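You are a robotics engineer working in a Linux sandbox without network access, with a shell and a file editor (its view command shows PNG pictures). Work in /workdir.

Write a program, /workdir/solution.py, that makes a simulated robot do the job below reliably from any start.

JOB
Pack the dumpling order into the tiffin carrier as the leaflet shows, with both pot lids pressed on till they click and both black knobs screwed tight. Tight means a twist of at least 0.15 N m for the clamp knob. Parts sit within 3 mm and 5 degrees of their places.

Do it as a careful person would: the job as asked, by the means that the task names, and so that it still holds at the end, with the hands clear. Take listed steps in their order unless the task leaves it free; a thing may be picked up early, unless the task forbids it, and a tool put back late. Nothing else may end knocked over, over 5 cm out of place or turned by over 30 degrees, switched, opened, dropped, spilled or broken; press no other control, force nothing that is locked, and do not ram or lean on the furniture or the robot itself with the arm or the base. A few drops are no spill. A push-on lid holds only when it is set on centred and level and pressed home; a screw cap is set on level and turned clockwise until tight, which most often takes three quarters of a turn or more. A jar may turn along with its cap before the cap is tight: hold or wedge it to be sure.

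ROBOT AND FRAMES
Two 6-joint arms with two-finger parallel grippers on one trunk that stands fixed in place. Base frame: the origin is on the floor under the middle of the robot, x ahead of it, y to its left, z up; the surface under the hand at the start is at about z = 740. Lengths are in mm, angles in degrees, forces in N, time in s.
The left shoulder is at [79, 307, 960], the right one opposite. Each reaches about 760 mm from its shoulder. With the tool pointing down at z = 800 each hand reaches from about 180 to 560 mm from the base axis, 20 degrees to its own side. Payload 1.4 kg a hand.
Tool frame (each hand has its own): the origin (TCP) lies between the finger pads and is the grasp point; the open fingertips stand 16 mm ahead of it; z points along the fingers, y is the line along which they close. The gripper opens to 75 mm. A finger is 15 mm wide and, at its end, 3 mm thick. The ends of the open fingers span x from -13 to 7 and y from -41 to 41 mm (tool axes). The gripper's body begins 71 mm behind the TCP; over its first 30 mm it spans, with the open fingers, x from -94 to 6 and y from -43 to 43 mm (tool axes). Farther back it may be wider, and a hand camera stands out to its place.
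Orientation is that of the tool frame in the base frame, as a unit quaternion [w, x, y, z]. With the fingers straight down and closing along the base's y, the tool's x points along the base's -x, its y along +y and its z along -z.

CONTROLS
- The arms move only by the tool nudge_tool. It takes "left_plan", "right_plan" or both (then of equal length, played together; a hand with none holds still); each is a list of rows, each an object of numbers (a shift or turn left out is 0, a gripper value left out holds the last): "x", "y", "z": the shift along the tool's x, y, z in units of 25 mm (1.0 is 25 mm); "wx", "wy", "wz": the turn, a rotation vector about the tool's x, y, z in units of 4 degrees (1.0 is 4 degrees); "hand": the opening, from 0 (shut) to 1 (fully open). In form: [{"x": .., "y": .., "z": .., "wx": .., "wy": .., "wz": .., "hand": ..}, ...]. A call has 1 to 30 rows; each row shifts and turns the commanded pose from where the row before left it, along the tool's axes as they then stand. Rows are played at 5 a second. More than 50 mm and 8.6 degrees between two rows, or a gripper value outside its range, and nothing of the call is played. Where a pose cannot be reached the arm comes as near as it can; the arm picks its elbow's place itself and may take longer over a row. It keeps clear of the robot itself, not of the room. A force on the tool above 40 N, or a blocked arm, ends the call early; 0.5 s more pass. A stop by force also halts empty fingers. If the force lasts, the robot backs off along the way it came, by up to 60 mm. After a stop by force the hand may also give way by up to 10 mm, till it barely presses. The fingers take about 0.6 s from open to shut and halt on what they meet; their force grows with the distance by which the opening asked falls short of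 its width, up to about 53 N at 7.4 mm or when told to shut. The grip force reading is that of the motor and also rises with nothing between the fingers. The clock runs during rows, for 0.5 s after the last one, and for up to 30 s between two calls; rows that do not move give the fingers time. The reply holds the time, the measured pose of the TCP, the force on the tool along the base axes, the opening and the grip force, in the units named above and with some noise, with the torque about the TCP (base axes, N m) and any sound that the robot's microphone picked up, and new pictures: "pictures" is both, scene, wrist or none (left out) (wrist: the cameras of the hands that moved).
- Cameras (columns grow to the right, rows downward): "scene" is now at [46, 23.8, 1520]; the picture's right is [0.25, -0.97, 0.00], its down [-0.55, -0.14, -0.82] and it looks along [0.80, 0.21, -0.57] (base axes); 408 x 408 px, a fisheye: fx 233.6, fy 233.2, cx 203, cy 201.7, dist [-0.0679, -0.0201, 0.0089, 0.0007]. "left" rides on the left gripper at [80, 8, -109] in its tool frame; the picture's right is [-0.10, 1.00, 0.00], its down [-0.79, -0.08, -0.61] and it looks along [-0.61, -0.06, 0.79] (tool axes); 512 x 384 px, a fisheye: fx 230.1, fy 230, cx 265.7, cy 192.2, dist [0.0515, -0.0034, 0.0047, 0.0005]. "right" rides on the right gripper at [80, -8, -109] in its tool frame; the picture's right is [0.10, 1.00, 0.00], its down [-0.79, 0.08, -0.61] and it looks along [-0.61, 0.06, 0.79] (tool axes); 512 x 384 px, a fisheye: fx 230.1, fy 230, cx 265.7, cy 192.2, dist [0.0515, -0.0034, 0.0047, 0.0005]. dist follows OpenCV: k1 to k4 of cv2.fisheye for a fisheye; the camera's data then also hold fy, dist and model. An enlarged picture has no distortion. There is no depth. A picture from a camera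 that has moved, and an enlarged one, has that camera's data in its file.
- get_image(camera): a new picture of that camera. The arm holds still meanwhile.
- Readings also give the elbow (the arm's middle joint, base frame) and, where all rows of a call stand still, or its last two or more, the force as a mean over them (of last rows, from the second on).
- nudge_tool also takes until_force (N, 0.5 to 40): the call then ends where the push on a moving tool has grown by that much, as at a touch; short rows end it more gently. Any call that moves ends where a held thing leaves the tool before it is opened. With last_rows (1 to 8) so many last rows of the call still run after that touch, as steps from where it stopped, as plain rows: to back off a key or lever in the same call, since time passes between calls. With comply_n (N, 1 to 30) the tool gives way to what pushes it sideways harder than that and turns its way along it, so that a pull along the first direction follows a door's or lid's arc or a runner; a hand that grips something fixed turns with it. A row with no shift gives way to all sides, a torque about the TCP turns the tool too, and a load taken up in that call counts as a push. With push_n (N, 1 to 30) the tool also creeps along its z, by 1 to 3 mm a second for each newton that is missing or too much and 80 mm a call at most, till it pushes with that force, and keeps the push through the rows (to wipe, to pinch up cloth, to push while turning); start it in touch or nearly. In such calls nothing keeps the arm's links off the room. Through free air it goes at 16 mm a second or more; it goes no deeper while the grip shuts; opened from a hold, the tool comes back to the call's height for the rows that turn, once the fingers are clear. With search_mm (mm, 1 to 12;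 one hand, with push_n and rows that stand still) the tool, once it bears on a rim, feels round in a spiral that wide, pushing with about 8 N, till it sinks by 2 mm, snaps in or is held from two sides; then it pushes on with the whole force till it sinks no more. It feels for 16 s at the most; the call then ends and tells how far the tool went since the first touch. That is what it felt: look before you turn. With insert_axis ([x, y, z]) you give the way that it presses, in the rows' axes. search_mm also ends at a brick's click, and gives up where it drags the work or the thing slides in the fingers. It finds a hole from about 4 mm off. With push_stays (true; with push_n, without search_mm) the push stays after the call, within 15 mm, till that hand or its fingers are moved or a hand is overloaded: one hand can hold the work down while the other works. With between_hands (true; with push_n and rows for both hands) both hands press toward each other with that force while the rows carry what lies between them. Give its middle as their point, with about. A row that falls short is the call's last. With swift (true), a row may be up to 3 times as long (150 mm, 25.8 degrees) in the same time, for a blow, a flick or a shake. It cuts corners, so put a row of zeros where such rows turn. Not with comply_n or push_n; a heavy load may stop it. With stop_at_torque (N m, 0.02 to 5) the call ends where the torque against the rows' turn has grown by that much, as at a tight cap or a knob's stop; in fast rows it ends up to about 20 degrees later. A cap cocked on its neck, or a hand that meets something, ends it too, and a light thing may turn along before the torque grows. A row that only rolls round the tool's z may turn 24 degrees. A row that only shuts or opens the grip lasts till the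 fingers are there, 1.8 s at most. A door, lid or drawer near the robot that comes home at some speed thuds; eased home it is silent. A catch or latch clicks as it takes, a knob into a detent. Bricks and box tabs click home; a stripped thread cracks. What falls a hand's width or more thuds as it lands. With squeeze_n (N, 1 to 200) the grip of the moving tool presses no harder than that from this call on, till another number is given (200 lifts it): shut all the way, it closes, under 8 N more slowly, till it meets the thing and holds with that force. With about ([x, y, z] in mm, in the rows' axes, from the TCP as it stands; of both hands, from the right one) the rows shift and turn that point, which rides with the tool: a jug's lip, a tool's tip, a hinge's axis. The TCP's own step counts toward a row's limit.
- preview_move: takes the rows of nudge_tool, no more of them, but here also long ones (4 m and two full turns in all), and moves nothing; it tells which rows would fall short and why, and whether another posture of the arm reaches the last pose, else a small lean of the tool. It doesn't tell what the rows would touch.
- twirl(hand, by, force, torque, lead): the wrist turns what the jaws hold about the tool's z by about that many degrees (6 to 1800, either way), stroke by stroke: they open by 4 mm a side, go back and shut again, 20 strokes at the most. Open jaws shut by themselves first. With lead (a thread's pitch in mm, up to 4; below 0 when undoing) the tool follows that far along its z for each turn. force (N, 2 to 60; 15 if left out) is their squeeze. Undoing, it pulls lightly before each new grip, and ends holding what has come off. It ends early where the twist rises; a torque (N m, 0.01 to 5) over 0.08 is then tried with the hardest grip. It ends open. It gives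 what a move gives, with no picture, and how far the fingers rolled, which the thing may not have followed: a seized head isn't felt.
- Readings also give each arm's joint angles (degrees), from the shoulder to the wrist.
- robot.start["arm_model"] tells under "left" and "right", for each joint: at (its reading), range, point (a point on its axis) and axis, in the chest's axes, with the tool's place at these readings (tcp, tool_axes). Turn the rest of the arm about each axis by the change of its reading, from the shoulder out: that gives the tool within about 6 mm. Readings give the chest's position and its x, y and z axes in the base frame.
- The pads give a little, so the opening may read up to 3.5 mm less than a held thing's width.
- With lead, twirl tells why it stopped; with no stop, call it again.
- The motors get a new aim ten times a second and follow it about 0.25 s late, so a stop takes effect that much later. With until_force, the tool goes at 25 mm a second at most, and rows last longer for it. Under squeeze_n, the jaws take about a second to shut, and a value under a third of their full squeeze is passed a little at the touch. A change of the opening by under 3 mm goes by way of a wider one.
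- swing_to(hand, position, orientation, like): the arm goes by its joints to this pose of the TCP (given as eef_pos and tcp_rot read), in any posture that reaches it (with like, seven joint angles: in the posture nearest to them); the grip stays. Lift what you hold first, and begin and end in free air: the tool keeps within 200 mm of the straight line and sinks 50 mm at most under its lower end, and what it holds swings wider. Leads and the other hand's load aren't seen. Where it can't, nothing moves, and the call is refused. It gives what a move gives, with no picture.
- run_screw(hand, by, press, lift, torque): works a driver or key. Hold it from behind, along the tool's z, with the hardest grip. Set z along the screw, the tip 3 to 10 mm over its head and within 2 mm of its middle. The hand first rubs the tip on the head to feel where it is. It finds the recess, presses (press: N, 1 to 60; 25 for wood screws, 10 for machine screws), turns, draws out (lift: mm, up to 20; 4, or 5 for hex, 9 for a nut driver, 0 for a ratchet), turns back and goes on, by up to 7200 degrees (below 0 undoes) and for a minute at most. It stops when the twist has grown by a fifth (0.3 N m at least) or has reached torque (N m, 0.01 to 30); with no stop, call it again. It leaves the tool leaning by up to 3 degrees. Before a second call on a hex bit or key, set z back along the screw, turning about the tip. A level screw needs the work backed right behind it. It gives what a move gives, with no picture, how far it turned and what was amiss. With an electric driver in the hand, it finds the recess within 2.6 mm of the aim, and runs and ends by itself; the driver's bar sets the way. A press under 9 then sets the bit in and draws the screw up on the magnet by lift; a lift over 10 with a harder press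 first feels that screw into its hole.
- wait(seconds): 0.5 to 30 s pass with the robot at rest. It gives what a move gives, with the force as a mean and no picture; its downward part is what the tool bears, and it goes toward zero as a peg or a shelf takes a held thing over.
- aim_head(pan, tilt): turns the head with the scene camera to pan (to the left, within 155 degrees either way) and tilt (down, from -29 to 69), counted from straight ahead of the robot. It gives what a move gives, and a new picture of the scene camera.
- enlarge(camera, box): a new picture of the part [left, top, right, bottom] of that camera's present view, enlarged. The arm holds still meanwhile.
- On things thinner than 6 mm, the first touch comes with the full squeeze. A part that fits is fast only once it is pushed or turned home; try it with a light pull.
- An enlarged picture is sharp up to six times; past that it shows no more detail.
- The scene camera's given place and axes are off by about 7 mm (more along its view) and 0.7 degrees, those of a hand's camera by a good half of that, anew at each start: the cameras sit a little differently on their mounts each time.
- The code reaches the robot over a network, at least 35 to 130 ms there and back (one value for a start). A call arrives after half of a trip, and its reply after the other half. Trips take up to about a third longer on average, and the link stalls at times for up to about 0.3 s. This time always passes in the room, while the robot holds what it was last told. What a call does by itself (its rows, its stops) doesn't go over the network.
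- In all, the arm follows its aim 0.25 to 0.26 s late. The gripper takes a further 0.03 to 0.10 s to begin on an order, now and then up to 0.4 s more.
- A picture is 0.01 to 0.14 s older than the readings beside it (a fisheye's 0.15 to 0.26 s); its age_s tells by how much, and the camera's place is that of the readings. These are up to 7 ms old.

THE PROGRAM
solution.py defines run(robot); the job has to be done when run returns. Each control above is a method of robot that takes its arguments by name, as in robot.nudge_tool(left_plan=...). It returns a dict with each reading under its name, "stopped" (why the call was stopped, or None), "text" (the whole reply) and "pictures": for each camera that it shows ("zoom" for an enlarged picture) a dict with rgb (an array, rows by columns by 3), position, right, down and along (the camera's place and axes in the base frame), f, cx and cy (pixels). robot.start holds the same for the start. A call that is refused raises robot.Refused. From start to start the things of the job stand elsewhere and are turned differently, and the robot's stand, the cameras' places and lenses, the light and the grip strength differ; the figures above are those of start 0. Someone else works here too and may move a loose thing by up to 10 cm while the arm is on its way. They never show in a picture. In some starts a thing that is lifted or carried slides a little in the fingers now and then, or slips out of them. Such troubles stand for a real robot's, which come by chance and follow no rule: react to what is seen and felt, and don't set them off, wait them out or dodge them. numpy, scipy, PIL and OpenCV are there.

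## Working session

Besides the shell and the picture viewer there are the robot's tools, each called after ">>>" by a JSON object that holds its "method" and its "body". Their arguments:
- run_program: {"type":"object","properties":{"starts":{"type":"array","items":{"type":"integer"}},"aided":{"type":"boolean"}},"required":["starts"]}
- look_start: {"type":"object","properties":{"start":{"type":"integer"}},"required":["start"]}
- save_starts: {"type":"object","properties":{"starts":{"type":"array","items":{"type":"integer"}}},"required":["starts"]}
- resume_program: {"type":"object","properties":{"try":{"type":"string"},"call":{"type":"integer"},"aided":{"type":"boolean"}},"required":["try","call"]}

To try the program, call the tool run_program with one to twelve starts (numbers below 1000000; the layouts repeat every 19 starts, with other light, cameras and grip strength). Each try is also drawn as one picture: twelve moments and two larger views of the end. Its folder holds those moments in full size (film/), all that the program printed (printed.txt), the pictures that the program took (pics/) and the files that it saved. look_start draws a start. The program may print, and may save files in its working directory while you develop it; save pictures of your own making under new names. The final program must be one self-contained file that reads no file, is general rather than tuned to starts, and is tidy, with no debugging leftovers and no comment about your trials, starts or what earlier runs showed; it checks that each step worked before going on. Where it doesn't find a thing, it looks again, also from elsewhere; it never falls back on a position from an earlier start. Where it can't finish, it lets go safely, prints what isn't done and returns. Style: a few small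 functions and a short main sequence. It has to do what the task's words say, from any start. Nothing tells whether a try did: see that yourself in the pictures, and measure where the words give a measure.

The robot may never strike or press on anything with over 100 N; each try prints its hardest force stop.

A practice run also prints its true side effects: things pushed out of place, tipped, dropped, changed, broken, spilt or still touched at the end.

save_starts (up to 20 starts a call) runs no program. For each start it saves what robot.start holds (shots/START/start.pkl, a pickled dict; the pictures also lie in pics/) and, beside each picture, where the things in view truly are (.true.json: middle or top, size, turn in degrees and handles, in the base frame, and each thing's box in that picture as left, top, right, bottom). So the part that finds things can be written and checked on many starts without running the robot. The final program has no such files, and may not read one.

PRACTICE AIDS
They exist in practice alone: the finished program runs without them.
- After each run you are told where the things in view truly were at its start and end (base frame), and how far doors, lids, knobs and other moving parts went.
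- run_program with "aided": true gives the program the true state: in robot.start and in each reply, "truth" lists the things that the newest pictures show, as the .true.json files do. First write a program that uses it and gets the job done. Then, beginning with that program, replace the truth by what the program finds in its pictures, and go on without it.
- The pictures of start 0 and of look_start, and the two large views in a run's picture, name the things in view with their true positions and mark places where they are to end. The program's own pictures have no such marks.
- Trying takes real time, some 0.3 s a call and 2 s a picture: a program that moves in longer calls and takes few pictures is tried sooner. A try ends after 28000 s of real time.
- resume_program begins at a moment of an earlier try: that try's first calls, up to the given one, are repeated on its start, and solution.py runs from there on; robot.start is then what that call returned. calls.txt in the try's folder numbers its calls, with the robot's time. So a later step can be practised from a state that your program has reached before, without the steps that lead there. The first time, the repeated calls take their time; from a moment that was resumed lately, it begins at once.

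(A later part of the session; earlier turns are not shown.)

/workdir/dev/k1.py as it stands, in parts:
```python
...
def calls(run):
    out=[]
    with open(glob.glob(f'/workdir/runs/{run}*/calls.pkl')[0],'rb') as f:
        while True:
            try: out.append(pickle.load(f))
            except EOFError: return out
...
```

```bash
cd /workdir/dev; cat > k3.py <<'EOF'
from load import *
run,a,b,side=sys.argv[1:5]
for n,name,k,r,_ in calls(run):
    if int(a)<=n<=int(b) and name in('nudge_tool','twirl','swing_to'):
        if name=='nudge_tool' and side+'_plan' not in k: continue
        if name!='nudge_tool' and k['hand']!=side: continue
        P=k.get(side+'_plan',[{}]); print(n,name[:2],len(P),'t=%.0f'%r['time'],r[side+'_eef_pos'],'q',r[side+'_joint angles'],'w',r[side+'_gripper_width'],'F',r[side+'_wrist_force'],'M',r[side+'_torque'][2],[l for l in r['text'].split('\n') if not l.startswith(('left_','right_','chest','head ','time'))])
EOF
python3 k3.py 029_start25 736 850 left | cut -c1-330;  python3 k3.py 029_start25 818 915 right | cut -c1-330 | grep -v "^... nu [0-9][0-9]"
```

```text
736 nu 30 t=1236 [457.1, 80.0, 932.1] q [23.3, 42.5, 0.0, 57.3, 81.9, 89.5, 101.6] w 38.4 F [-2.8, 1.1, -1.3] M 0.0 ["left joints allow a turn about the tool's z of: [30.0, -10.0]"]
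737 nu 7 t=1238 [462.1, 83.7, 930.1] q [23.1, 43.1, 0.0, 56.5, 83.3, 90.1, 110.1] w 38.4 F [-1.6, -0.7, -0.2] M -0.04 ["left joints allow a turn about the tool's z of: [20.0, 0.0]"]
739 nu 6 t=1240 [462.0, 84.0, 923.8] q [23.2, 41.8, 0.0, 60.2, 80.1, 90.3, 110.1] w 38.4 F [-0.4, -0.7, 0.2] M 0.01 ["left joints allow a turn about the tool's z of: [40.0, 0.0]"]
740 nu 6 t=1242 [460.4, 83.0, 924.4] q [23.2, 41.7, 0.0, 60.3, 80.2, 89.9, 110.0] w 38.4 F [-0.1, -0.1, -0.5] M 0.01 ["left joints allow a turn about the tool's z of: [40.0, 0.0]"]
742 nu 6 t=1244 [459.8, 83.2, 897.7] q [23.3, 41.6, 0.0, 66.4, 74.2, 90.2, 110.3] w 38.4 F [0.0, 0.2, 0.3] M -0.01 ["left joints allow a turn about the tool's z of: [70.0, 0.0]"]
743 tw 1 t=1305 [460.2, 83.4, 892.0] q [23.5, 52.8, 0.0, 48.2, 81.5, 90.3, 65.6] w 39.3 F [-0.3, 1.3, 0.1] M 0.03 ['fingers rolled: 260.0', 'strokes: 8']
744 nu 9 t=1308 [506.0, 63.9, 940.6] q [23.4, 61.3, 0.0, 20.6, 89.6, 90.2, 65.5] w 39.3 F [2.1, -1.2, 1.0] M 0.02 ["left joints allow a turn about the tool's z of: [0.0, -50.0]"]
745 nu 2 t=1309 [506.7, 63.8, 947.6] q [23.4, 58.3, 0.0, 24.7, 87.1, 90.2, 65.5] w 47.4 F [-0.2, 0.4, -0.4] M 0.01 ["left joints allow a turn about the tool's z of: [0.0, -50.0]"]
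746 nu 26 t=1314 [369.1, 301.0, 1269.7] q [-0.7, -25.4, 0.0, 85.2, 45.1, 89.0, 0.3] w 47.4 F [0.5, 0.1, 0.0] M 0.01 ["left joints allow a turn about the tool's z of: [120.0, -120.0]"]
747 sw 1 t=1315 [368.9, 300.0, 1269.2] q [-0.4, -25.5, 0.0, 85.3, 45.1, 89.3, 0.1] w 47.4 F [0.6, 0.4, -1.3] M -0.01 []
759 nu 26 t=1323 [459.5, 83.8, 930.4] q [23.4, 41.1, 0.0, 59.8, 81.1, 90.5, 110.5] w 38.4 F [-0.2, 0.3, 0.2] M -0.02 ["left joints allow a turn about the tool's z of: [30.0, 0.0]"]
761 nu 6 t=1325 [459.0, 81.6, 921.2] q [23.5, 41.5, 0.0, 61.3, 79.4, 90.1, 110.0] w 38.4 F [0.2, -0.4, -0.2] M -0.01 ["left joints allow a turn about the tool's z of: [40.0, 0.0]"]
763 nu 6 t=1327 [458.2, 81.6, 896.0] q [23.6, 41.3, 0.0, 67.3, 73.4, 90.1, 110.0] w 38.4 F [-0.4, 0.1, 0.6] M -0.02 ["left joints allow a turn about the tool's z of: [80.0, 0.0]"]
764 nu 6 t=1329 [459.7, 81.1, 896.9] q [23.5, 41.5, 0.0, 66.8, 73.4, 90.1, 110.0] w 38.4 F [-0.1, 0.1, 0.5] M 0.0 ["left joints allow a turn about the tool's z of: [70.0, 0.0]"]
765 tw 1 t=1397 [463.3, 84.8, 894.6] q [23.1, 53.7, 0.0, 46.1, 82.7, 90.1, 64.5] w 74.7 F [-0.3, -0.2, 1.2] M -0.02 ['fingers rolled: 200.0', 'strokes: 6']
766 nu 9 t=1399 [506.4, 66.6, 949.6] q [23.1, 58.4, 0.0, 24.1, 87.7, 90.0, 64.4] w 74.7 F [0.3, 0.3, 0.8] M 0.01 ["left joints allow a turn about the tool's z of: [0.0, -50.0]"]
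767 nu 2 t=1400 [506.3, 66.7, 949.4] q [23.1, 58.4, 0.0, 24.1, 87.7, 90.0, 64.4] w 74.7 F [1.9, 0.0, 0.4] M 0.01 ["left joints allow a turn about the tool's z of: [0.0, -50.0]"]
768 nu 27 t=1406 [370.0, 301.8, 1270.5] q [-0.7, -25.0, 0.0, 84.6, 45.5, 89.3, 0.1] w 74.7 F [0.3, -0.9, -0.8] M 0.0 ["left joints allow a turn about the tool's z of: [120.0, -120.0]"]
769 sw 1 t=1407 [369.9, 301.8, 1271.0] q [-0.5, -25.2, 0.0, 84.8, 45.2, 89.6, 0.0] w 74.7 F [0.2, 0.7, 0.1] M -0.02 []
781 nu 25 t=1415 [458.6, 82.0, 930.2] q [23.7, 41.3, 0.0, 59.6, 81.2, 90.6, 110.4] w 37.8 F [-0.3, 0.7, -0.4] M -0.02 ["left joints allow a turn about the tool's z of: [40.0, 0.0]"]
783 nu 6 t=1417 [459.3, 81.2, 921.3] q [23.6, 41.6, 0.0, 61.1, 79.4, 90.1, 109.9] w 37.8 F [-0.1, 0.7, 0.6] M -0.01 ["left joints allow a turn about the tool's z of: [40.0, 0.0]"]
785 nu 6 t=1419 [458.5, 80.9, 894.3] q [23.7, 41.7, 0.0, 67.0, 73.5, 90.1, 110.0] w 37.8 F [-1.4, 0.8, -0.5] M -0.03 ["left joints allow a turn about the tool's z of: [70.0, 0.0]"]
786 nu 6 t=1420 [459.8, 81.8, 897.8] q [23.4, 41.7, 0.0, 66.3, 74.1, 89.9, 110.0] w 37.8 F [-0.9, -0.5, 0.3] M 0.01 ["left joints allow a turn about the tool's z of: [70.0, 0.0]"]
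787 tw 1 t=1491 [459.6, 84.0, 891.2] q [23.3, 51.2, 0.0, 51.4, 79.1, 89.8, 65.0] w 75.0 F [-1.5, 0.4, 0.6] M 0.0 ['fingers rolled: 170.0', 'strokes: 5']
788 nu 6 t=1493 [460.2, 84.2, 922.5] q [23.3, 52.4, 0.0, 41.9, 87.1, 89.8, 64.5] w 75.0 F [-0.9, 0.4, -0.3] M -0.02 ["left joints allow a turn about the tool's z of: [0.0, -50.0]"]
789 sw 1 t=1494 [460.9, 84.1, 923.1] q [23.2, 52.4, 0.0, 41.7, 87.2, 89.8, 64.8] w 75.0 F [-1.4, -0.2, 0.5] M -0.02 []
790 nu 13 t=1497 [459.7, 82.4, 928.4] q [23.4, 41.4, 0.0, 59.7, 80.9, 90.3, 110.0] w 38.1 F [0.3, -0.4, 0.9] M 0.01 ["left joints allow a turn about the tool's z of: [40.0, 0.0]"]
792 nu 6 t=1499 [459.7, 81.7, 921.7] q [23.5, 41.2, 0.0, 61.7, 78.9, 90.2, 110.0] w 38.1 F [2.0, -0.1, 0.8] M -0.01 ["left joints allow a turn about the tool's z of: [40.0, 0.0]"]
794 nu 6 t=1501 [459.2, 81.2, 894.7] q [23.7, 41.4, 0.0, 67.4, 73.1, 90.4, 110.2] w 38.1 F [0.6, 0.3, 0.3] M 0.02 ["left joints allow a turn about the tool's z of: [80.0, 0.0]"]
795 tw 1 t=1561 [463.9, 85.1, 891.3] q [23.6, 56.4, 0.0, 41.7, 84.2, 90.3, 55.4] w 39.0 F [0.2, 0.1, -0.3] M 0.0 ['fingers rolled: 280.0', 'strokes: 8']
796 nu 9 t=1563 [502.5, 68.8, 947.0] q [23.6, 60.2, 0.0, 20.9, 89.2, 90.6, 55.2] w 39.0 F [2.3, -1.2, 0.9] M 0.02 ["left joints allow a turn about the tool's z of: [0.0, -60.0]"]
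797 nu 2 t=1564 [500.3, 70.0, 948.3] q [23.6, 58.1, 0.0, 24.8, 87.4, 90.5, 55.2] w 47.1 F [0.5, -0.3, -1.3] M -0.02 ["left joints allow a turn about the tool's z of: [0.0, -60.0]"]
798 nu 27 t=1570 [368.7, 300.5, 1270.9] q [-0.5, -25.5, 0.0, 85.1, 45.0, 89.4, 0.4] w 47.1 F [0.3, 0.5, -0.1] M -0.01 ["left joints allow a turn about the tool's z of: [120.0, -120.0]"]
799 sw 1 t=1571 [369.0, 300.0, 1270.3] q [-0.1, -25.5, 0.0, 85.2, 44.9, 89.8, 0.0] w 47.1 F [-0.1, 0.1, -1.4] M 0.02 []
811 nu 25 t=1579 [458.6, 82.0, 928.7] q [23.7, 41.1, 0.0, 60.3, 80.5, 90.6, 110.1] w 38.1 F [-1.0, 0.8, 0.3] M 0.0 ["left joints allow a turn about the tool's z of: [40.0, 0.0]"]
813 nu 6 t=1581 [460.1, 80.6, 919.7] q [23.6, 42.1, 0.0, 60.7, 79.6, 90.0, 110.1] w 38.1 F [1.0, 0.3, 0.7] M 0.01 ["left joints allow a turn about the tool's z of: [40.0, 0.0]"]
815 nu 6 t=1583 [460.0, 80.9, 894.3] q [23.6, 42.7, 0.0, 65.3, 74.7, 90.1, 110.1] w 38.1 F [-0.6, 0.1, 0.9] M -0.01 ["left joints allow a turn about the tool's z of: [70.0, 0.0]"]
816 tw 1 t=1662 [461.6, 85.0, 888.8] q [22.9, 50.5, 0.0, 53.1, 79.3, 90.3, 76.7] w 74.4 F [1.0, -0.6, 0.3] M -0.03 ['fingers rolled: 186.0', 'strokes: 7', 'stopped: the twist at the wrist rose to the torque asked for']
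817 nu 6 t=1664 [462.3, 85.4, 920.7] q [22.8, 51.2, 0.0, 44.6, 86.9, 90.2, 76.6] w 74.4 F [-0.8, 1.2, -0.5] M -0.01 ["left joints allow a turn about the tool's z of: [0.0, -40.0]"]
818 sw 1 t=1664 [462.8, 85.7, 920.4] q [22.8, 51.3, 0.0, 44.4, 87.0, 90.5, 76.6] w 74.4 F [-0.5, 0.7, -0.4] M -0.04 []
819 nu 24 t=1670 [369.8, 299.5, 1269.9] q [0.1, -25.3, 0.0, 85.0, 45.1, 90.2, 0.4] w 74.4 F [-0.7, 0.2, 0.1] M -0.01 ["left joints allow a turn about the tool's z of: [120.0, -120.0]"]
820 sw 1 t=1670 [369.6, -299.9, 1270.4] q [-0.2, -25.3, 0.0, 85.0, 45.1, 89.6, 0.2] w 30.6 F [-0.4, 0.4, 0.1] M 0.0 []
822 nu 5 t=1679 [460.8, -111.9, 938.2] q [30.9, 36.1, 0.0, 66.6, 76.4, 90.5, -102.0] w 37.8 F [0.0, 0.2, -0.3] M 0.01 ["right joints allow a turn about the tool's z of: [70.0, -10.0]"]
824 nu 6 t=1681 [461.6, -110.1, 928.2] q [31.3, 36.4, 0.0, 68.6, 74.2, 91.2, -102.6] w 37.8 F [-0.3, -0.5, -0.6] M 0.01 ["right joints allow a turn about the tool's z of: [100.0, -10.0]"]
826 nu 6 t=1683 [461.6, -108.7, 902.5] q [31.4, 36.9, 0.0, 73.6, 68.7, 91.2, -102.6] w 37.8 F [-0.3, 0.8, 1.1] M 0.02 ["right joints allow a turn about the tool's z of: [230.0, -10.0]"]
827 tw 1 t=1761 [463.6, -107.7, 893.9] q [29.9, 49.2, 0.0, 54.1, 75.5, 91.0, -44.8] w 74.7 F [-1.4, -0.9, 0.4] M 0.02 ['fingers rolled: 600.0', 'strokes: 5']
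828 nu 6 t=1763 [463.8, -107.9, 926.4] q [29.8, 49.9, 0.0, 45.5, 83.2, 91.0, -44.8] w 74.7 F [-0.6, -0.8, 0.1] M 0.02 ["right joints allow a turn about the tool's z of: [40.0, -70.0]"]
829 sw 1 t=1764 [464.5, -108.0, 925.6] q [29.7, 50.0, 0.0, 45.5, 83.1, 91.0, -44.8] w 74.7 F [0.3, 0.7, -0.3] M -0.01 []
832 nu 6 t=1770 [462.1, -110.1, 927.8] q [31.2, 36.2, 0.0, 68.9, 73.8, 91.1, -102.7] w 37.8 F [0.2, 0.9, 0.1] M 0.0 ["right joints allow a turn about the tool's z of: [230.0, -10.0]"]
834 nu 6 t=1773 [461.1, -109.0, 901.1] q [31.5, 36.6, 0.0, 74.4, 67.9, 91.3, -102.5] w 37.8 F [0.7, -0.6, -0.1] M 0.01 ["right joints allow a turn about the tool's z of: [230.0, -10.0]"]
835 tw 1 t=1816 [461.4, -108.9, 891.9] q [29.3, 51.0, 0.0, 51.5, 76.8, 92.0, -33.3] w 75.0 F [-1.2, -0.5, -1.4] M 0.0 ['fingers rolled: 268.0', 'strokes: 4', 'stopped: the twist at the wrist rose to the torque asked for']
836 nu 6 t=1817 [461.5, -109.2, 924.4] q [29.3, 51.5, 0.0, 43.0, 84.4, 92.0, -33.4] w 75.0 F [-1.9, -1.7, 0.4] M -0.04 ["right joints allow a turn about the tool's z of: [150.0, -80.0]"]
837 sw 1 t=1818 [462.2, -110.4, 924.3] q [29.1, 52.2, 0.0, 42.0, 85.0, 92.0, -33.1] w 75.0 F [0.7, 1.0, -0.2] M -0.06 []
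840 nu 6 t=1826 [462.0, -108.7, 926.1] q [31.3, 36.6, 0.0, 68.5, 74.1, 90.8, -102.6] w 38.1 F [-0.2, 0.1, 0.0] M 0.01 ["right joints allow a turn about the tool's z of: [100.0, -10.0]"]
841 nu 6 t=1827 [462.6, -110.0, 928.6] q [31.0, 36.2, 0.0, 68.7, 73.9, 90.7, -103.0] w 38.1 F [1.6, -0.2, 0.5] M 0.0 ["right joints allow a turn about the tool's z of: [100.0, -10.0]"]
843 nu 6 t=1830 [462.6, -109.7, 902.4] q [31.1, 36.8, 0.0, 73.7, 68.4, 90.6, -102.9] w 38.1 F [0.0, -0.2, 1.2] M 0.02 ["right joints allow a turn about the tool's z of: [230.0, -10.0]"]
844 tw 1 t=1892 [463.2, -110.6, 890.9] q [20.2, 35.1, 0.0, 79.0, 64.9, 90.2, 116.5] w 60.0 F [-0.3, -0.2, -0.6] M 0.01 ['fingers rolled: 571.0', 'strokes: 7']
845 nu 9 t=1895 [464.3, -111.2, 947.6] q [20.1, 34.1, 0.0, 67.6, 77.2, 90.3, 116.5] w 60.0 F [1.2, -0.2, 0.1] M -0.06 ["right joints allow a turn about the tool's z of: [0.0, -60.0]"]
846 sw 1 t=1896 [464.2, -112.7, 949.9] q [19.8, 33.8, 0.0, 67.6, 77.2, 90.1, 115.8] w 60.0 F [-1.0, 0.0, 0.5] M -0.05 []
850 nu 6 t=1910 [462.2, -110.4, 923.0] q [31.1, 36.3, 0.0, 69.7, 72.9, 91.0, -102.9] w 38.1 F [-0.1, -0.3, 0.1] M 0.0 ["right joints allow a turn about the tool's z of: [230.0, -10.0]"]
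851 nu 6 t=1912 [462.8, -109.0, 927.4] q [31.1, 36.7, 0.0, 68.2, 74.1, 90.6, -102.8] w 38.1 F [0.1, 0.0, 1.3] M -0.02 ["right joints allow a turn about the tool's z of: [100.0, -10.0]"]
853 nu 6 t=1914 [463.2, -108.4, 900.2] q [31.2, 37.3, 0.0, 73.4, 68.3, 90.8, -102.7] w 38.1 F [-0.3, 0.2, 0.3] M 0.01 ["right joints allow a turn about the tool's z of: [230.0, -10.0]"]
854 tw 1 t=1986 [462.0, -105.6, 893.9] q [30.0, 49.9, 0.0, 53.0, 75.7, 92.0, -38.3] w 74.7 F [-1.1, -1.5, -0.5] M 0.01 ['fingers rolled: 485.0', 'strokes: 5', 'stopped: the twist at the wrist rose to the torque asked for']
855 nu 6 t=1987 [462.0, -106.0, 925.5] q [30.0, 50.7, 0.0, 44.4, 83.5, 92.0, -38.3] w 74.7 F [-1.3, -0.2, -0.4] M 0.0 ["right joints allow a turn about the tool's z of: [160.0, -80.0]"]
856 sw 1 t=1988 [462.6, -107.4, 927.9] q [29.8, 51.2, 0.0, 42.9, 84.7, 91.9, -38.2] w 74.7 F [-4.0, -2.5, -1.7] M 0.02 []
858 nu 7 t=1997 [463.1, -107.9, 928.7] q [20.3, 38.0, 0.0, 65.4, 75.3, 91.3, 96.1] w 37.8 F [0.6, -0.4, 0.0] M 0.04 ["right joints allow a turn about the tool's z of: [20.0, -70.0]"]
860 nu 6 t=1999 [466.1, -110.2, 926.8] q [19.7, 38.7, 0.0, 64.7, 75.6, 90.6, 96.2] w 37.8 F [0.4, 0.5, -0.3] M 0.02 ["right joints allow a turn about the tool's z of: [20.0, -80.0]"]
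861 nu 6 t=2001 [465.3, -111.2, 921.0] q [19.7, 39.0, 0.0, 65.5, 75.1, 90.8, 96.7] w 37.8 F [1.3, 0.2, 0.3] M 0.02 ["right joints allow a turn about the tool's z of: [20.0, -80.0]"]
862 nu 6 t=2002 [465.1, -110.9, 921.9] q [19.7, 39.0, 0.0, 65.3, 75.3, 90.9, 96.5] w 37.8 F [2.0, -0.2, 0.3] M 0.0 ["right joints allow a turn about the tool's z of: [20.0, -80.0]"]
864 nu 6 t=2004 [464.5, -110.6, 894.4] q [19.6, 39.4, 0.0, 70.9, 69.2, 90.4, 96.3] w 37.8 F [0.0, -0.7, -0.1] M -0.01 ["right joints allow a turn about the tool's z of: [20.0, -220.0]"]
865 nu 6 t=2006 [464.5, -110.1, 894.8] q [19.6, 39.3, 0.0, 71.0, 69.1, 90.2, 96.2] w 37.8 F [0.1, 0.3, 0.8] M -0.01 ["right joints allow a turn about the tool's z of: [20.0, -220.0]"]
866 nu 6 t=2008 [464.9, -109.7, 895.6] q [19.6, 39.6, 0.0, 70.4, 69.7, 90.1, 96.2] w 37.8 F [0.7, -0.9, -0.9] M 0.01 ["right joints allow a turn about the tool's z of: [20.0, -220.0]"]
867 tw 1 t=2051 [459.0, -112.6, 890.5] q [27.1, 54.8, 0.0, 45.0, 81.4, 90.6, -17.7] w 60.0 F [-0.3, -1.2, 0.3] M 0.01 ['fingers rolled: 206.0', 'strokes: 4', 'stopped: the twist at the wrist rose to the torque asked for']
868 nu 9 t=2054 [493.4, -95.1, 943.6] q [27.1, 56.1, 0.0, 29.3, 84.6, 90.4, -17.7] w 60.0 F [-1.0, 0.2, -1.1] M -0.02 ["right joints allow a turn about the tool's z of: [140.0, -100.0]"]
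870 nu 2 t=2055 [493.1, -94.8, 943.6] q [27.1, 55.8, 0.0, 29.7, 84.3, 90.5, -17.7] w 68.1 F [1.7, 0.9, 0.6] M 0.02 ["right joints allow a turn about the tool's z of: [140.0, -100.0]"]
872 sw 1 t=2062 [368.3, -300.6, 1270.1] q [-0.5, -25.8, 0.0, 85.5, 44.8, 89.4, 0.4] w 68.1 F [0.0, -0.3, -0.7] M 0.0 []
884 nu 5 t=2072 [463.4, -111.0, 930.9] q [30.3, 37.1, 0.0, 66.3, 75.9, 89.2, -102.6] w 38.1 F [-1.1, 0.0, 0.0] M -0.01 ["right joints allow a turn about the tool's z of: [70.0, -10.0]"]
886 nu 6 t=2074 [462.6, -110.1, 921.0] q [30.9, 37.0, 0.0, 69.0, 73.4, 90.3, -102.9] w 38.1 F [0.8, -0.6, 1.0] M -0.04 ["right joints allow a turn about the tool's z of: [230.0, -10.0]"]
887 nu 6 t=2076 [463.9, -109.4, 925.5] q [30.9, 36.8, 0.0, 68.3, 73.9, 90.4, -103.0] w 38.1 F [0.4, 0.1, 0.2] M -0.04 ["right joints allow a turn about the tool's z of: [230.0, -10.0]"]
889 nu 6 t=2078 [462.8, -109.2, 899.2] q [31.1, 37.4, 0.0, 73.3, 68.6, 90.6, -102.9] w 38.1 F [0.1, 0.1, 0.4] M 0.02 ["right joints allow a turn about the tool's z of: [230.0, -10.0]"]
890 tw 1 t=2090 [461.1, -109.8, 895.5] q [31.3, 38.2, 0.0, 72.8, 68.7, 90.7, -99.4] w 38.7 F [0.7, 0.0, -0.1] M -0.02 ['fingers rolled: 0.0', 'strokes: 2', 'stopped: the twist at the wrist rose to the torque asked for']
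891 nu 6 t=2092 [461.6, -110.2, 930.9] q [31.2, 37.1, 0.0, 66.7, 75.5, 90.7, -99.7] w 38.7 F [0.1, -0.1, -0.3] M -0.02 ["right joints allow a turn about the tool's z of: [70.0, -10.0]"]
892 sw 1 t=2092 [462.1, -109.3, 932.8] q [31.3, 37.0, 0.0, 66.4, 75.6, 90.8, -99.7] w 38.7 F [1.7, 0.7, 0.7] M 0.01 []
894 nu 5 t=2101 [369.9, -299.2, 1268.9] q [-0.1, -25.0, 0.0, 84.7, 45.5, 89.5, -0.1] w 38.7 F [-0.7, 0.7, 0.0] M -0.02 ["right joints allow a turn about the tool's z of: [120.0, -120.0]"]
914 sw 1 t=2139 [369.8, -299.4, 1269.4] q [-0.1, -25.1, 0.0, 84.8, 45.4, 89.5, -0.1] w 38.7 F [0.0, -1.2, 0.4] M 0.01 []
```

```bash
cd /workdir; ls; wc -l src/*; cat src/a_geometry.py src/b_shapes.py
```

```text
dev
pics
runs
shots
solution.py
src
src_bak1
src_bak2
src_bak3
src_bak4
src_bak5
src_bak6
start0
   77 src/a_geometry.py
  249 src/b_shapes.py
  159 src/c_vision.py
  152 src/d_survey.py
  239 src/e_arm.py
  171 src/f_world.py
  310 src/g_plan.py
  407 src/h_moves.py
  156 src/i_main.py
 1920 total
"""Packs the dumpling order into the tiffin carrier, in the leaflet's order."""
import collections
import contextlib
import copy
import functools
import itertools

import cv2
import numpy as np
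from numpy.linalg import inv, norm
from scipy import ndimage
from scipy.linalg import block_diag
from scipy.spatial import ConvexHull
from scipy.spatial.transform import Rotation

# ---------------------------------------------------------------- geometry (mm, degrees)

TABLE = 740.0
UP = np.array([0.0, 0.0, 1.0])
DOWN = np.diag([-1.0, 1.0, -1.0])       # tool axes with the fingers straight down


def rot(*vector):
    """The turn by a rotation vector: three numbers, or an array of any number of vectors."""
    v = np.array(vector if len(vector) == 3 else vector[0], float)
    return Rotation.from_rotvec(v.reshape(-1, 3), degrees=True).as_matrix().reshape(v.shape + (3,))


def rotvec(R):
    return Rotation.from_matrix(R[:3, :3]).as_rotvec(degrees=True)


def pose(p=(0, 0, 0), R=np.eye(3)):
    T = np.zeros(np.broadcast_shapes(np.shape(p)[:-1], R.shape[:-2]) + (4, 4))
    T[..., :3, :3], T[..., :3, 3], T[..., 3, 3] = R, p, 1
    return T


def flat(x, y, z, yaw=0.0):
    return pose((x, y, z), rot(0, 0, yaw))


def apply(T, points):
    return np.asarray(points) @ T[..., :3, :3].swapaxes(-1, -2) + (T[..., None, :3, 3] if T.ndim > 2 else T[:3, 3])


def shifted(T, shift, turn=(0, 0, 0)):
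    """T shifted along, and turned on the spot about, the base axes."""
    return pose(T[..., :3, 3] + shift, rot(turn) @ T[..., :3, :3])


def backed(T, distance):
    """A tool pose drawn back along the fingers."""
    return T @ pose(-np.multiply.outer(distance, UP))


def gap(A, B):
    """The shift and turn (base axes) that take pose A to pose B."""
    return np.r_[B[:3, 3] - A[:3, 3], rotvec(B[:3, :3] @ A[:3, :3].T)]


def unit(v):
    return v / (norm(v, axis=-1, keepdims=True) + 1e-12)


def wrap(angle, period=360):
    return (angle + period / 2) % period - period / 2


def yaw_of(T):
    return np.degrees(np.arctan2(T[1, 0], T[0, 0]))


def tilt_of(T):
    return np.degrees(np.arccos(np.clip(T[..., 2, 2], -1, 1)))


# ---------------------------------------------------------------- the shapes of the parts

# How an edge shows: its inner side has a hue (centre, half width, least saturation) or a brightness.
HUES = {"red": (0, 13, .35), "sauce": (20, 11, .4), "wood": (25, 10, .35), "yellow": (47, 11, .35),
        "leaf": (82, 22, .3), "green": (134, 20, .3), "blue": (207, 14, .3), "navy": (224, 14, .4),
        "cream": (42, 22, .1), "shaded leaf": (110, 45, .15)}
LOOKS = list(HUES) + ["light", "dark", "any"]


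def outline(length, width, radius, z, x=0.0, steps=9):
    """Points round a level rectangle with rounded corners, anticlockwise."""
    points = []
    for k, (sx, sy) in enumerate([(1, 1), (-1, 1), (-1, -1), (1, -1)]):
        a = np.radians(90 * k + np.linspace(0, 90, steps))
        points.append(np.c_[x + sx * (length / 2 - radius) + radius * np.cos(a),
                            sy * (width / 2 - radius) + radius * np.sin(a), np.full(steps, z)])
    return np.vstack(points)


def circle(diameter, z, x=0.0):
    a = np.radians(np.arange(0, 360, 10))
    return np.c_[x + diameter / 2 * np.cos(a), diameter / 2 * np.sin(a), np.full(len(a), z)]


def turned(*profile, x=0.0):
    return np.vstack([circle(diameter, z, x) for diameter, z in profile])


def box(xs, ys, zs):
    return np.array(list(itertools.product(xs, ys, zs)), float)


class Shape:
    """Convex blocks (for hiding and clearance) and sampled edges (for matching with pictures)."""

    def __init__(self, period=180):
        self.period = period            # turn after which it looks the same; 0 for a round thing
        self.blocks, self.corners = [], np.zeros((0, 3))
        self.edges = np.zeros((0, 15))  # point, tangent, two normals, tube radius, is a ring, look

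    def _edge(self, a, b, n1, n2, radius, ring, look):
        count = max(1, round(norm(b - a) / 2.5))
        rest = np.r_[unit(b - a), n1, n2, radius, ring, LOOKS.index(look)]
        return [np.r_[a + (b - a) * (k + .5) / count, rest] for k in range(count)]

    def block(self, points):
        planes = np.unique(ConvexHull(points).equations.round(4), axis=0)
        middle = (points.min(0) + points.max(0)) / 2
        self.blocks.append((points, planes, middle, norm(points - middle, axis=1).max()))
        self.corners = np.vstack([self.corners, points])
        self.size = norm(self.corners, axis=1).max()
        self.big = self.size > 50
        return self

    @functools.lru_cache(None)
    def cloud(self, spacing):
        """Points all over the blocks' faces."""
        points = []
        for block, *_ in self.blocks:
            for corners in block[ConvexHull(block).simplices]:
                n = int(norm(corners - np.roll(corners, 1, 0), axis=1).max() / spacing) + 1
                points.append(np.array([(i, j, n - i - j) for i in range(n + 1) for j in range(n + 1 - i)]) @ corners / n)
        points = np.vstack([self.corners] + points)
        return points[np.unique((points / spacing).round(), axis=0, return_index=True)[1]]

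    def contour(self, points, look, where=lambda point: True):
        """The silhouette of the points' convex hull, from wherever it is seen."""
        hull, rows = ConvexHull(points), []
        for face, neighbours in enumerate(hull.neighbors):
            for k, other in enumerate(neighbours):
                n1, n2 = hull.equations[face, :3], hull.equations[other, :3]
                if other > face and n1 @ n2 < .9999:
                    rows += self._edge(*points[np.delete(hull.simplices[face], k)], n1, n2, 0, 0, look)
        self.edges = np.vstack([self.edges] + [row for row in rows if where(row)])
        return self

    def body(self, points, look):
        return self.block(points).contour(points, look)

    def ring(self, points, look, side=1, radius=0.0):
        """A level loop seen from above; what has the look lies inside it (side 1) or outside (-1)."""
        rows = []
        for a, b in zip(points, np.roll(points, -1, 0)):
            rows += self._edge(a, b, UP, side * np.cross(unit(b - a), UP), radius, 1, look)
        self.edges = np.vstack([self.edges] + rows)
        return self


ROD, ROD_TOP = 96.0, 151.0              # from the middle to a rod or an eye; a rod's height
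PLATE, TIN_HEIGHT, TIN_FLOOR, EYE_TOP, RIDGE, STRAP, BAR = 7.0, 36.0, 4.0, 27.6, 14.0, 5.0, 36.0
LID_SEAT, THREAD_TOP, KNOB_SEAT = 20.0, 138.5, 134.0     # a lid over its tin's foot; a knob loose and tight
BAYS, RINGS = (-50.0, 50.0, 0.0), (-55.0, 55.0)


def with_eyes(shape, diameter, low, high, rim=2.5, hole=6.8, look="light"):
    for x in (-ROD, ROD):
        shape.block(turned((diameter, low), (diameter, high), x=x)[::3]).ring(circle(hole, high, x), look, -1)
        shape.contour(turned((diameter, high - rim), (diameter, high), x=x), look, where=lambda p: abs(p[0]) > 91)
    return shape


def tin_shape(colour):
    shape = Shape().block(box((-80, 80), (-37, 37), (0, TIN_FLOOR)))
    outer, inner = outline(170, 84, 16, 0, steps=3), outline(165, 79, 13.5, 0, steps=3)
    for k in range(len(outer)):
        foot = np.vstack([outer[[k - 1, k]], inner[[k - 1, k]]])
        shape.block(np.vstack([foot, foot + TIN_HEIGHT * UP]))
    shape.contour(np.vstack([outline(167.3, 81.1, 15, z) for z in (0, 34.6)]), colour, where=lambda p: p[2] < 30)
    rim = outline(167.7, 81.6, 14.8, 34.6)
    shape.ring(rim, colour, 1, -1.4).ring(rim, "dark", 1, 1.4)
    return with_eyes(shape, 18.6, EYE_TOP - 3, EYE_TOP)


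def frame_shape():
    shape = Shape().block(np.vstack([outline(212, 80.5, 31, z, steps=4) for z in (0, PLATE)]))
    shape.ring(outline(212, 80.5, 31, 4), "light")
    for x in (-ROD, ROD):
        rod = turned((5.8, PLATE), (5.8, ROD_TOP - 2.5), (4, ROD_TOP - .3), x=x)
        shape.block(rod[::3]).contour(rod, "any")
    return shape


def cover_shape():
    shape = Shape().block(np.vstack([outline(170, 84, 16, z, steps=3) for z in (0, 2.5)]))
    shape.block(box((-75, 75), (-11.5, 11.5), (2.5, RIDGE))).ring(outline(166.3, 80.4, 14.6, 2.7), "light")
    shape.contour(np.vstack([outline(170.5, 85, 16.5, z) for z in (.5, 3)]), "dark")
    return with_eyes(shape, 18.3, 0, 2.5)


def handle_shape():
    shape = Shape().block(box((-88, 88), (-8.8, 8.8), (0, STRAP))).block(box((-51, 51), (-2.5, 2.5), (STRAP, 38.3)))
    shape.contour(box((-86, 86), (-8.8, 8.8), (STRAP - .3, STRAP)), "any", where=lambda p: abs(p[0]) < 85)
    shape.body(turned((14.4, -34), (14.4, 34))[:, ::-1] + (0, 0, BAR), "wood")
    return with_eyes(shape, 21.1, 0, STRAP, rim=.3, hole=8.8, look="any")


def parcel_shape(width=27.7):
    """A parcel, squeezed to this width."""
    layers = [(64, 22, 3, 0), (67.4, 27, 3, 4), (67, 27.7, 3, 8), (62, 26.5, 3, 12), (51, 20.6, 3, 14.5)]
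    coarse, fine = (np.vstack([outline(*layer, steps=steps) for layer in layers]) * (1, width / 27.7, 1) for steps in (2, 3))
    return Shape().block(coarse).contour(fine, "shaded leaf")


def round_shape(look, *profile, sunk=0.0):
    """A turned part; sunk lowers its block's top below a ring that is seen there."""
    points = turned(*profile)
    shape = Shape(0).contour(points, look)
    return shape.block(np.minimum(points, (99, 99, profile[-1][1] - sunk))[::3])


SHAPES = {
    "frame": frame_shape(), "blue tin": tin_shape("blue"), "yellow tin": tin_shape("yellow"),
    "red tin": tin_shape("red"), "cover": cover_shape(), "handle": handle_shape(), "parcel": parcel_shape(),
    "pot": round_shape("any", (33.3, 0), (38.2, 9), (38.2, 22), sunk=1).ring(circle(33.8, 21.6), "sauce"),
    "dish": round_shape("navy", (25.5, 0), (35, 10), (35, 20), sunk=2.5).ring(circle(30.2, 18.2), "red"),
    "lid": round_shape("green", (44.7, 0), (45, 9), (44, 10)),
    "knob": round_shape("dark", (18.7, 0), (25.7, 6), (25.7, 14)),
}


@functools.lru_cache(None)
def hand_shape(width):
    """The gripper in its tool frame, opened to this width."""
    shape = Shape().block(box((-94, 6), (-43, 43), (-101, -71))).block(box((-76, -12), (-32, 32), (-195, -101)))
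    tip, knee, root = box((-7, 7), (0, 3), [16]), box((-22, 8), (0, 7), [-12]), box((-70, 8), (0, 26), [-71])
    for side, piece in itertools.product((-1, 1), (np.vstack([tip, knee]), np.vstack([knee, root]))):
        shape.block((piece + (0, width / 2, 0)) * (1, side, 1))
    return shape


CAMERA_SHAPE = Shape().block(box((62, 98), (-25, 25), (-130, -94))).block(box((-12, 62), (-17, 17), (-132, -102)))
FOREARM_SHAPE, WRIST_SHAPE = (Shape().block(box(xs, (-32, 32), zs))
                              for xs, zs in (((-30, 275), (20, 92)), ((-30, 104), (-35, 45))))


def fingertips_shape(width):
    """The outline of the two fingertips as their camera sees it."""
    tip = np.vstack([box((-2.7, 7.9), (-1, 1.6), [11.6]), box((-20.6, 8), [-.7], [-8]), box((-8, 8), [5.1], [-8])])
    shape = Shape().block(box((-40, 40), (-40, 40), (0, 1)))
    for side in (-1, 1):
        shape.contour((tip + (0, width / 2, 0)) * (1, side, 1), "dark", where=lambda p: p[2] > -7)
    return shape


class Thing:
    """A part, hand or camera, with its pose relative to what carries it (None: the room)."""
    margin = 0.7                        # how far round it edges count as hidden

    def __init__(self, kind, T, parent=None):
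        self.kind, self.shape, self.parent, self.local = kind, SHAPES.get(kind), None, T
        self.attach(parent)

    @property
    def T(self):
        return self.parent.T @ self.local if self.parent else self.local

    @T.setter
    def T(self, T):
        T = inv(self.parent.T) @ T if self.parent else T
        self.local = pose(T[:3, 3], rot(rotvec(T)))

    @property
    def at(self):
        return self.T[:3, 3]

    def attach(self, parent):
        T = self.T
        self.parent = parent
        self.T = T

    @contextlib.contextmanager
    def supposed(self, T):
        """Has it at T for the time being."""
        local, self.T = self.local, T
        try:
            yield
        finally:
            self.local = local

    def rides_on(self, other):
        return self is other or bool(self.parent and self.parent.rides_on(other))

    def may_hide(self, other, eye):
        sights = np.array([self.at, other.at]) - eye
        ranges = norm(sights, axis=1)
        sizes = np.array([self.shape.size, other.shape.size]) / ranges
        return sizes.max() >= 1 or np.arccos(min(sights[0] @ sights[1] / ranges.prod(), 1)) < np.arcsin(sizes).sum()

    def hides(self, points, eye, margin=-0.8):
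        """Which of the points it hides from the eye."""
        back = inv(self.T)
        points, eye = apply(back, points), apply(back, eye)
        rays, hidden = eye - points, np.zeros(len(points), bool)
        for _, planes, middle, radius in self.shape.blocks:
            t = np.clip(((middle - points) * rays).sum(1) / (rays * rays).sum(1), 0, 1)
            near = np.flatnonzero(norm(points + t[:, None] * rays - middle, axis=1) < radius + margin + 1)
            if len(near):
                out = points[near] @ planes[:, :3].T + planes[:, 3] - margin
                rate = rays[near] @ planes[:, :3].T + 1e-12
                enter = np.where(rate < 0, -out / rate, 0).max(1)
                hidden[near] |= enter < np.where(rate > 0, -out / rate, 1).min(1)
        return hidden

    def distance(self, points):
        """About how far each point lies outside it."""
        points = apply(inv(self.T), points)
        return np.min([(points @ planes[:, :3].T + planes[:, 3]).max(1) for _, planes, _, _ in self.shape.blocks], 0)
```

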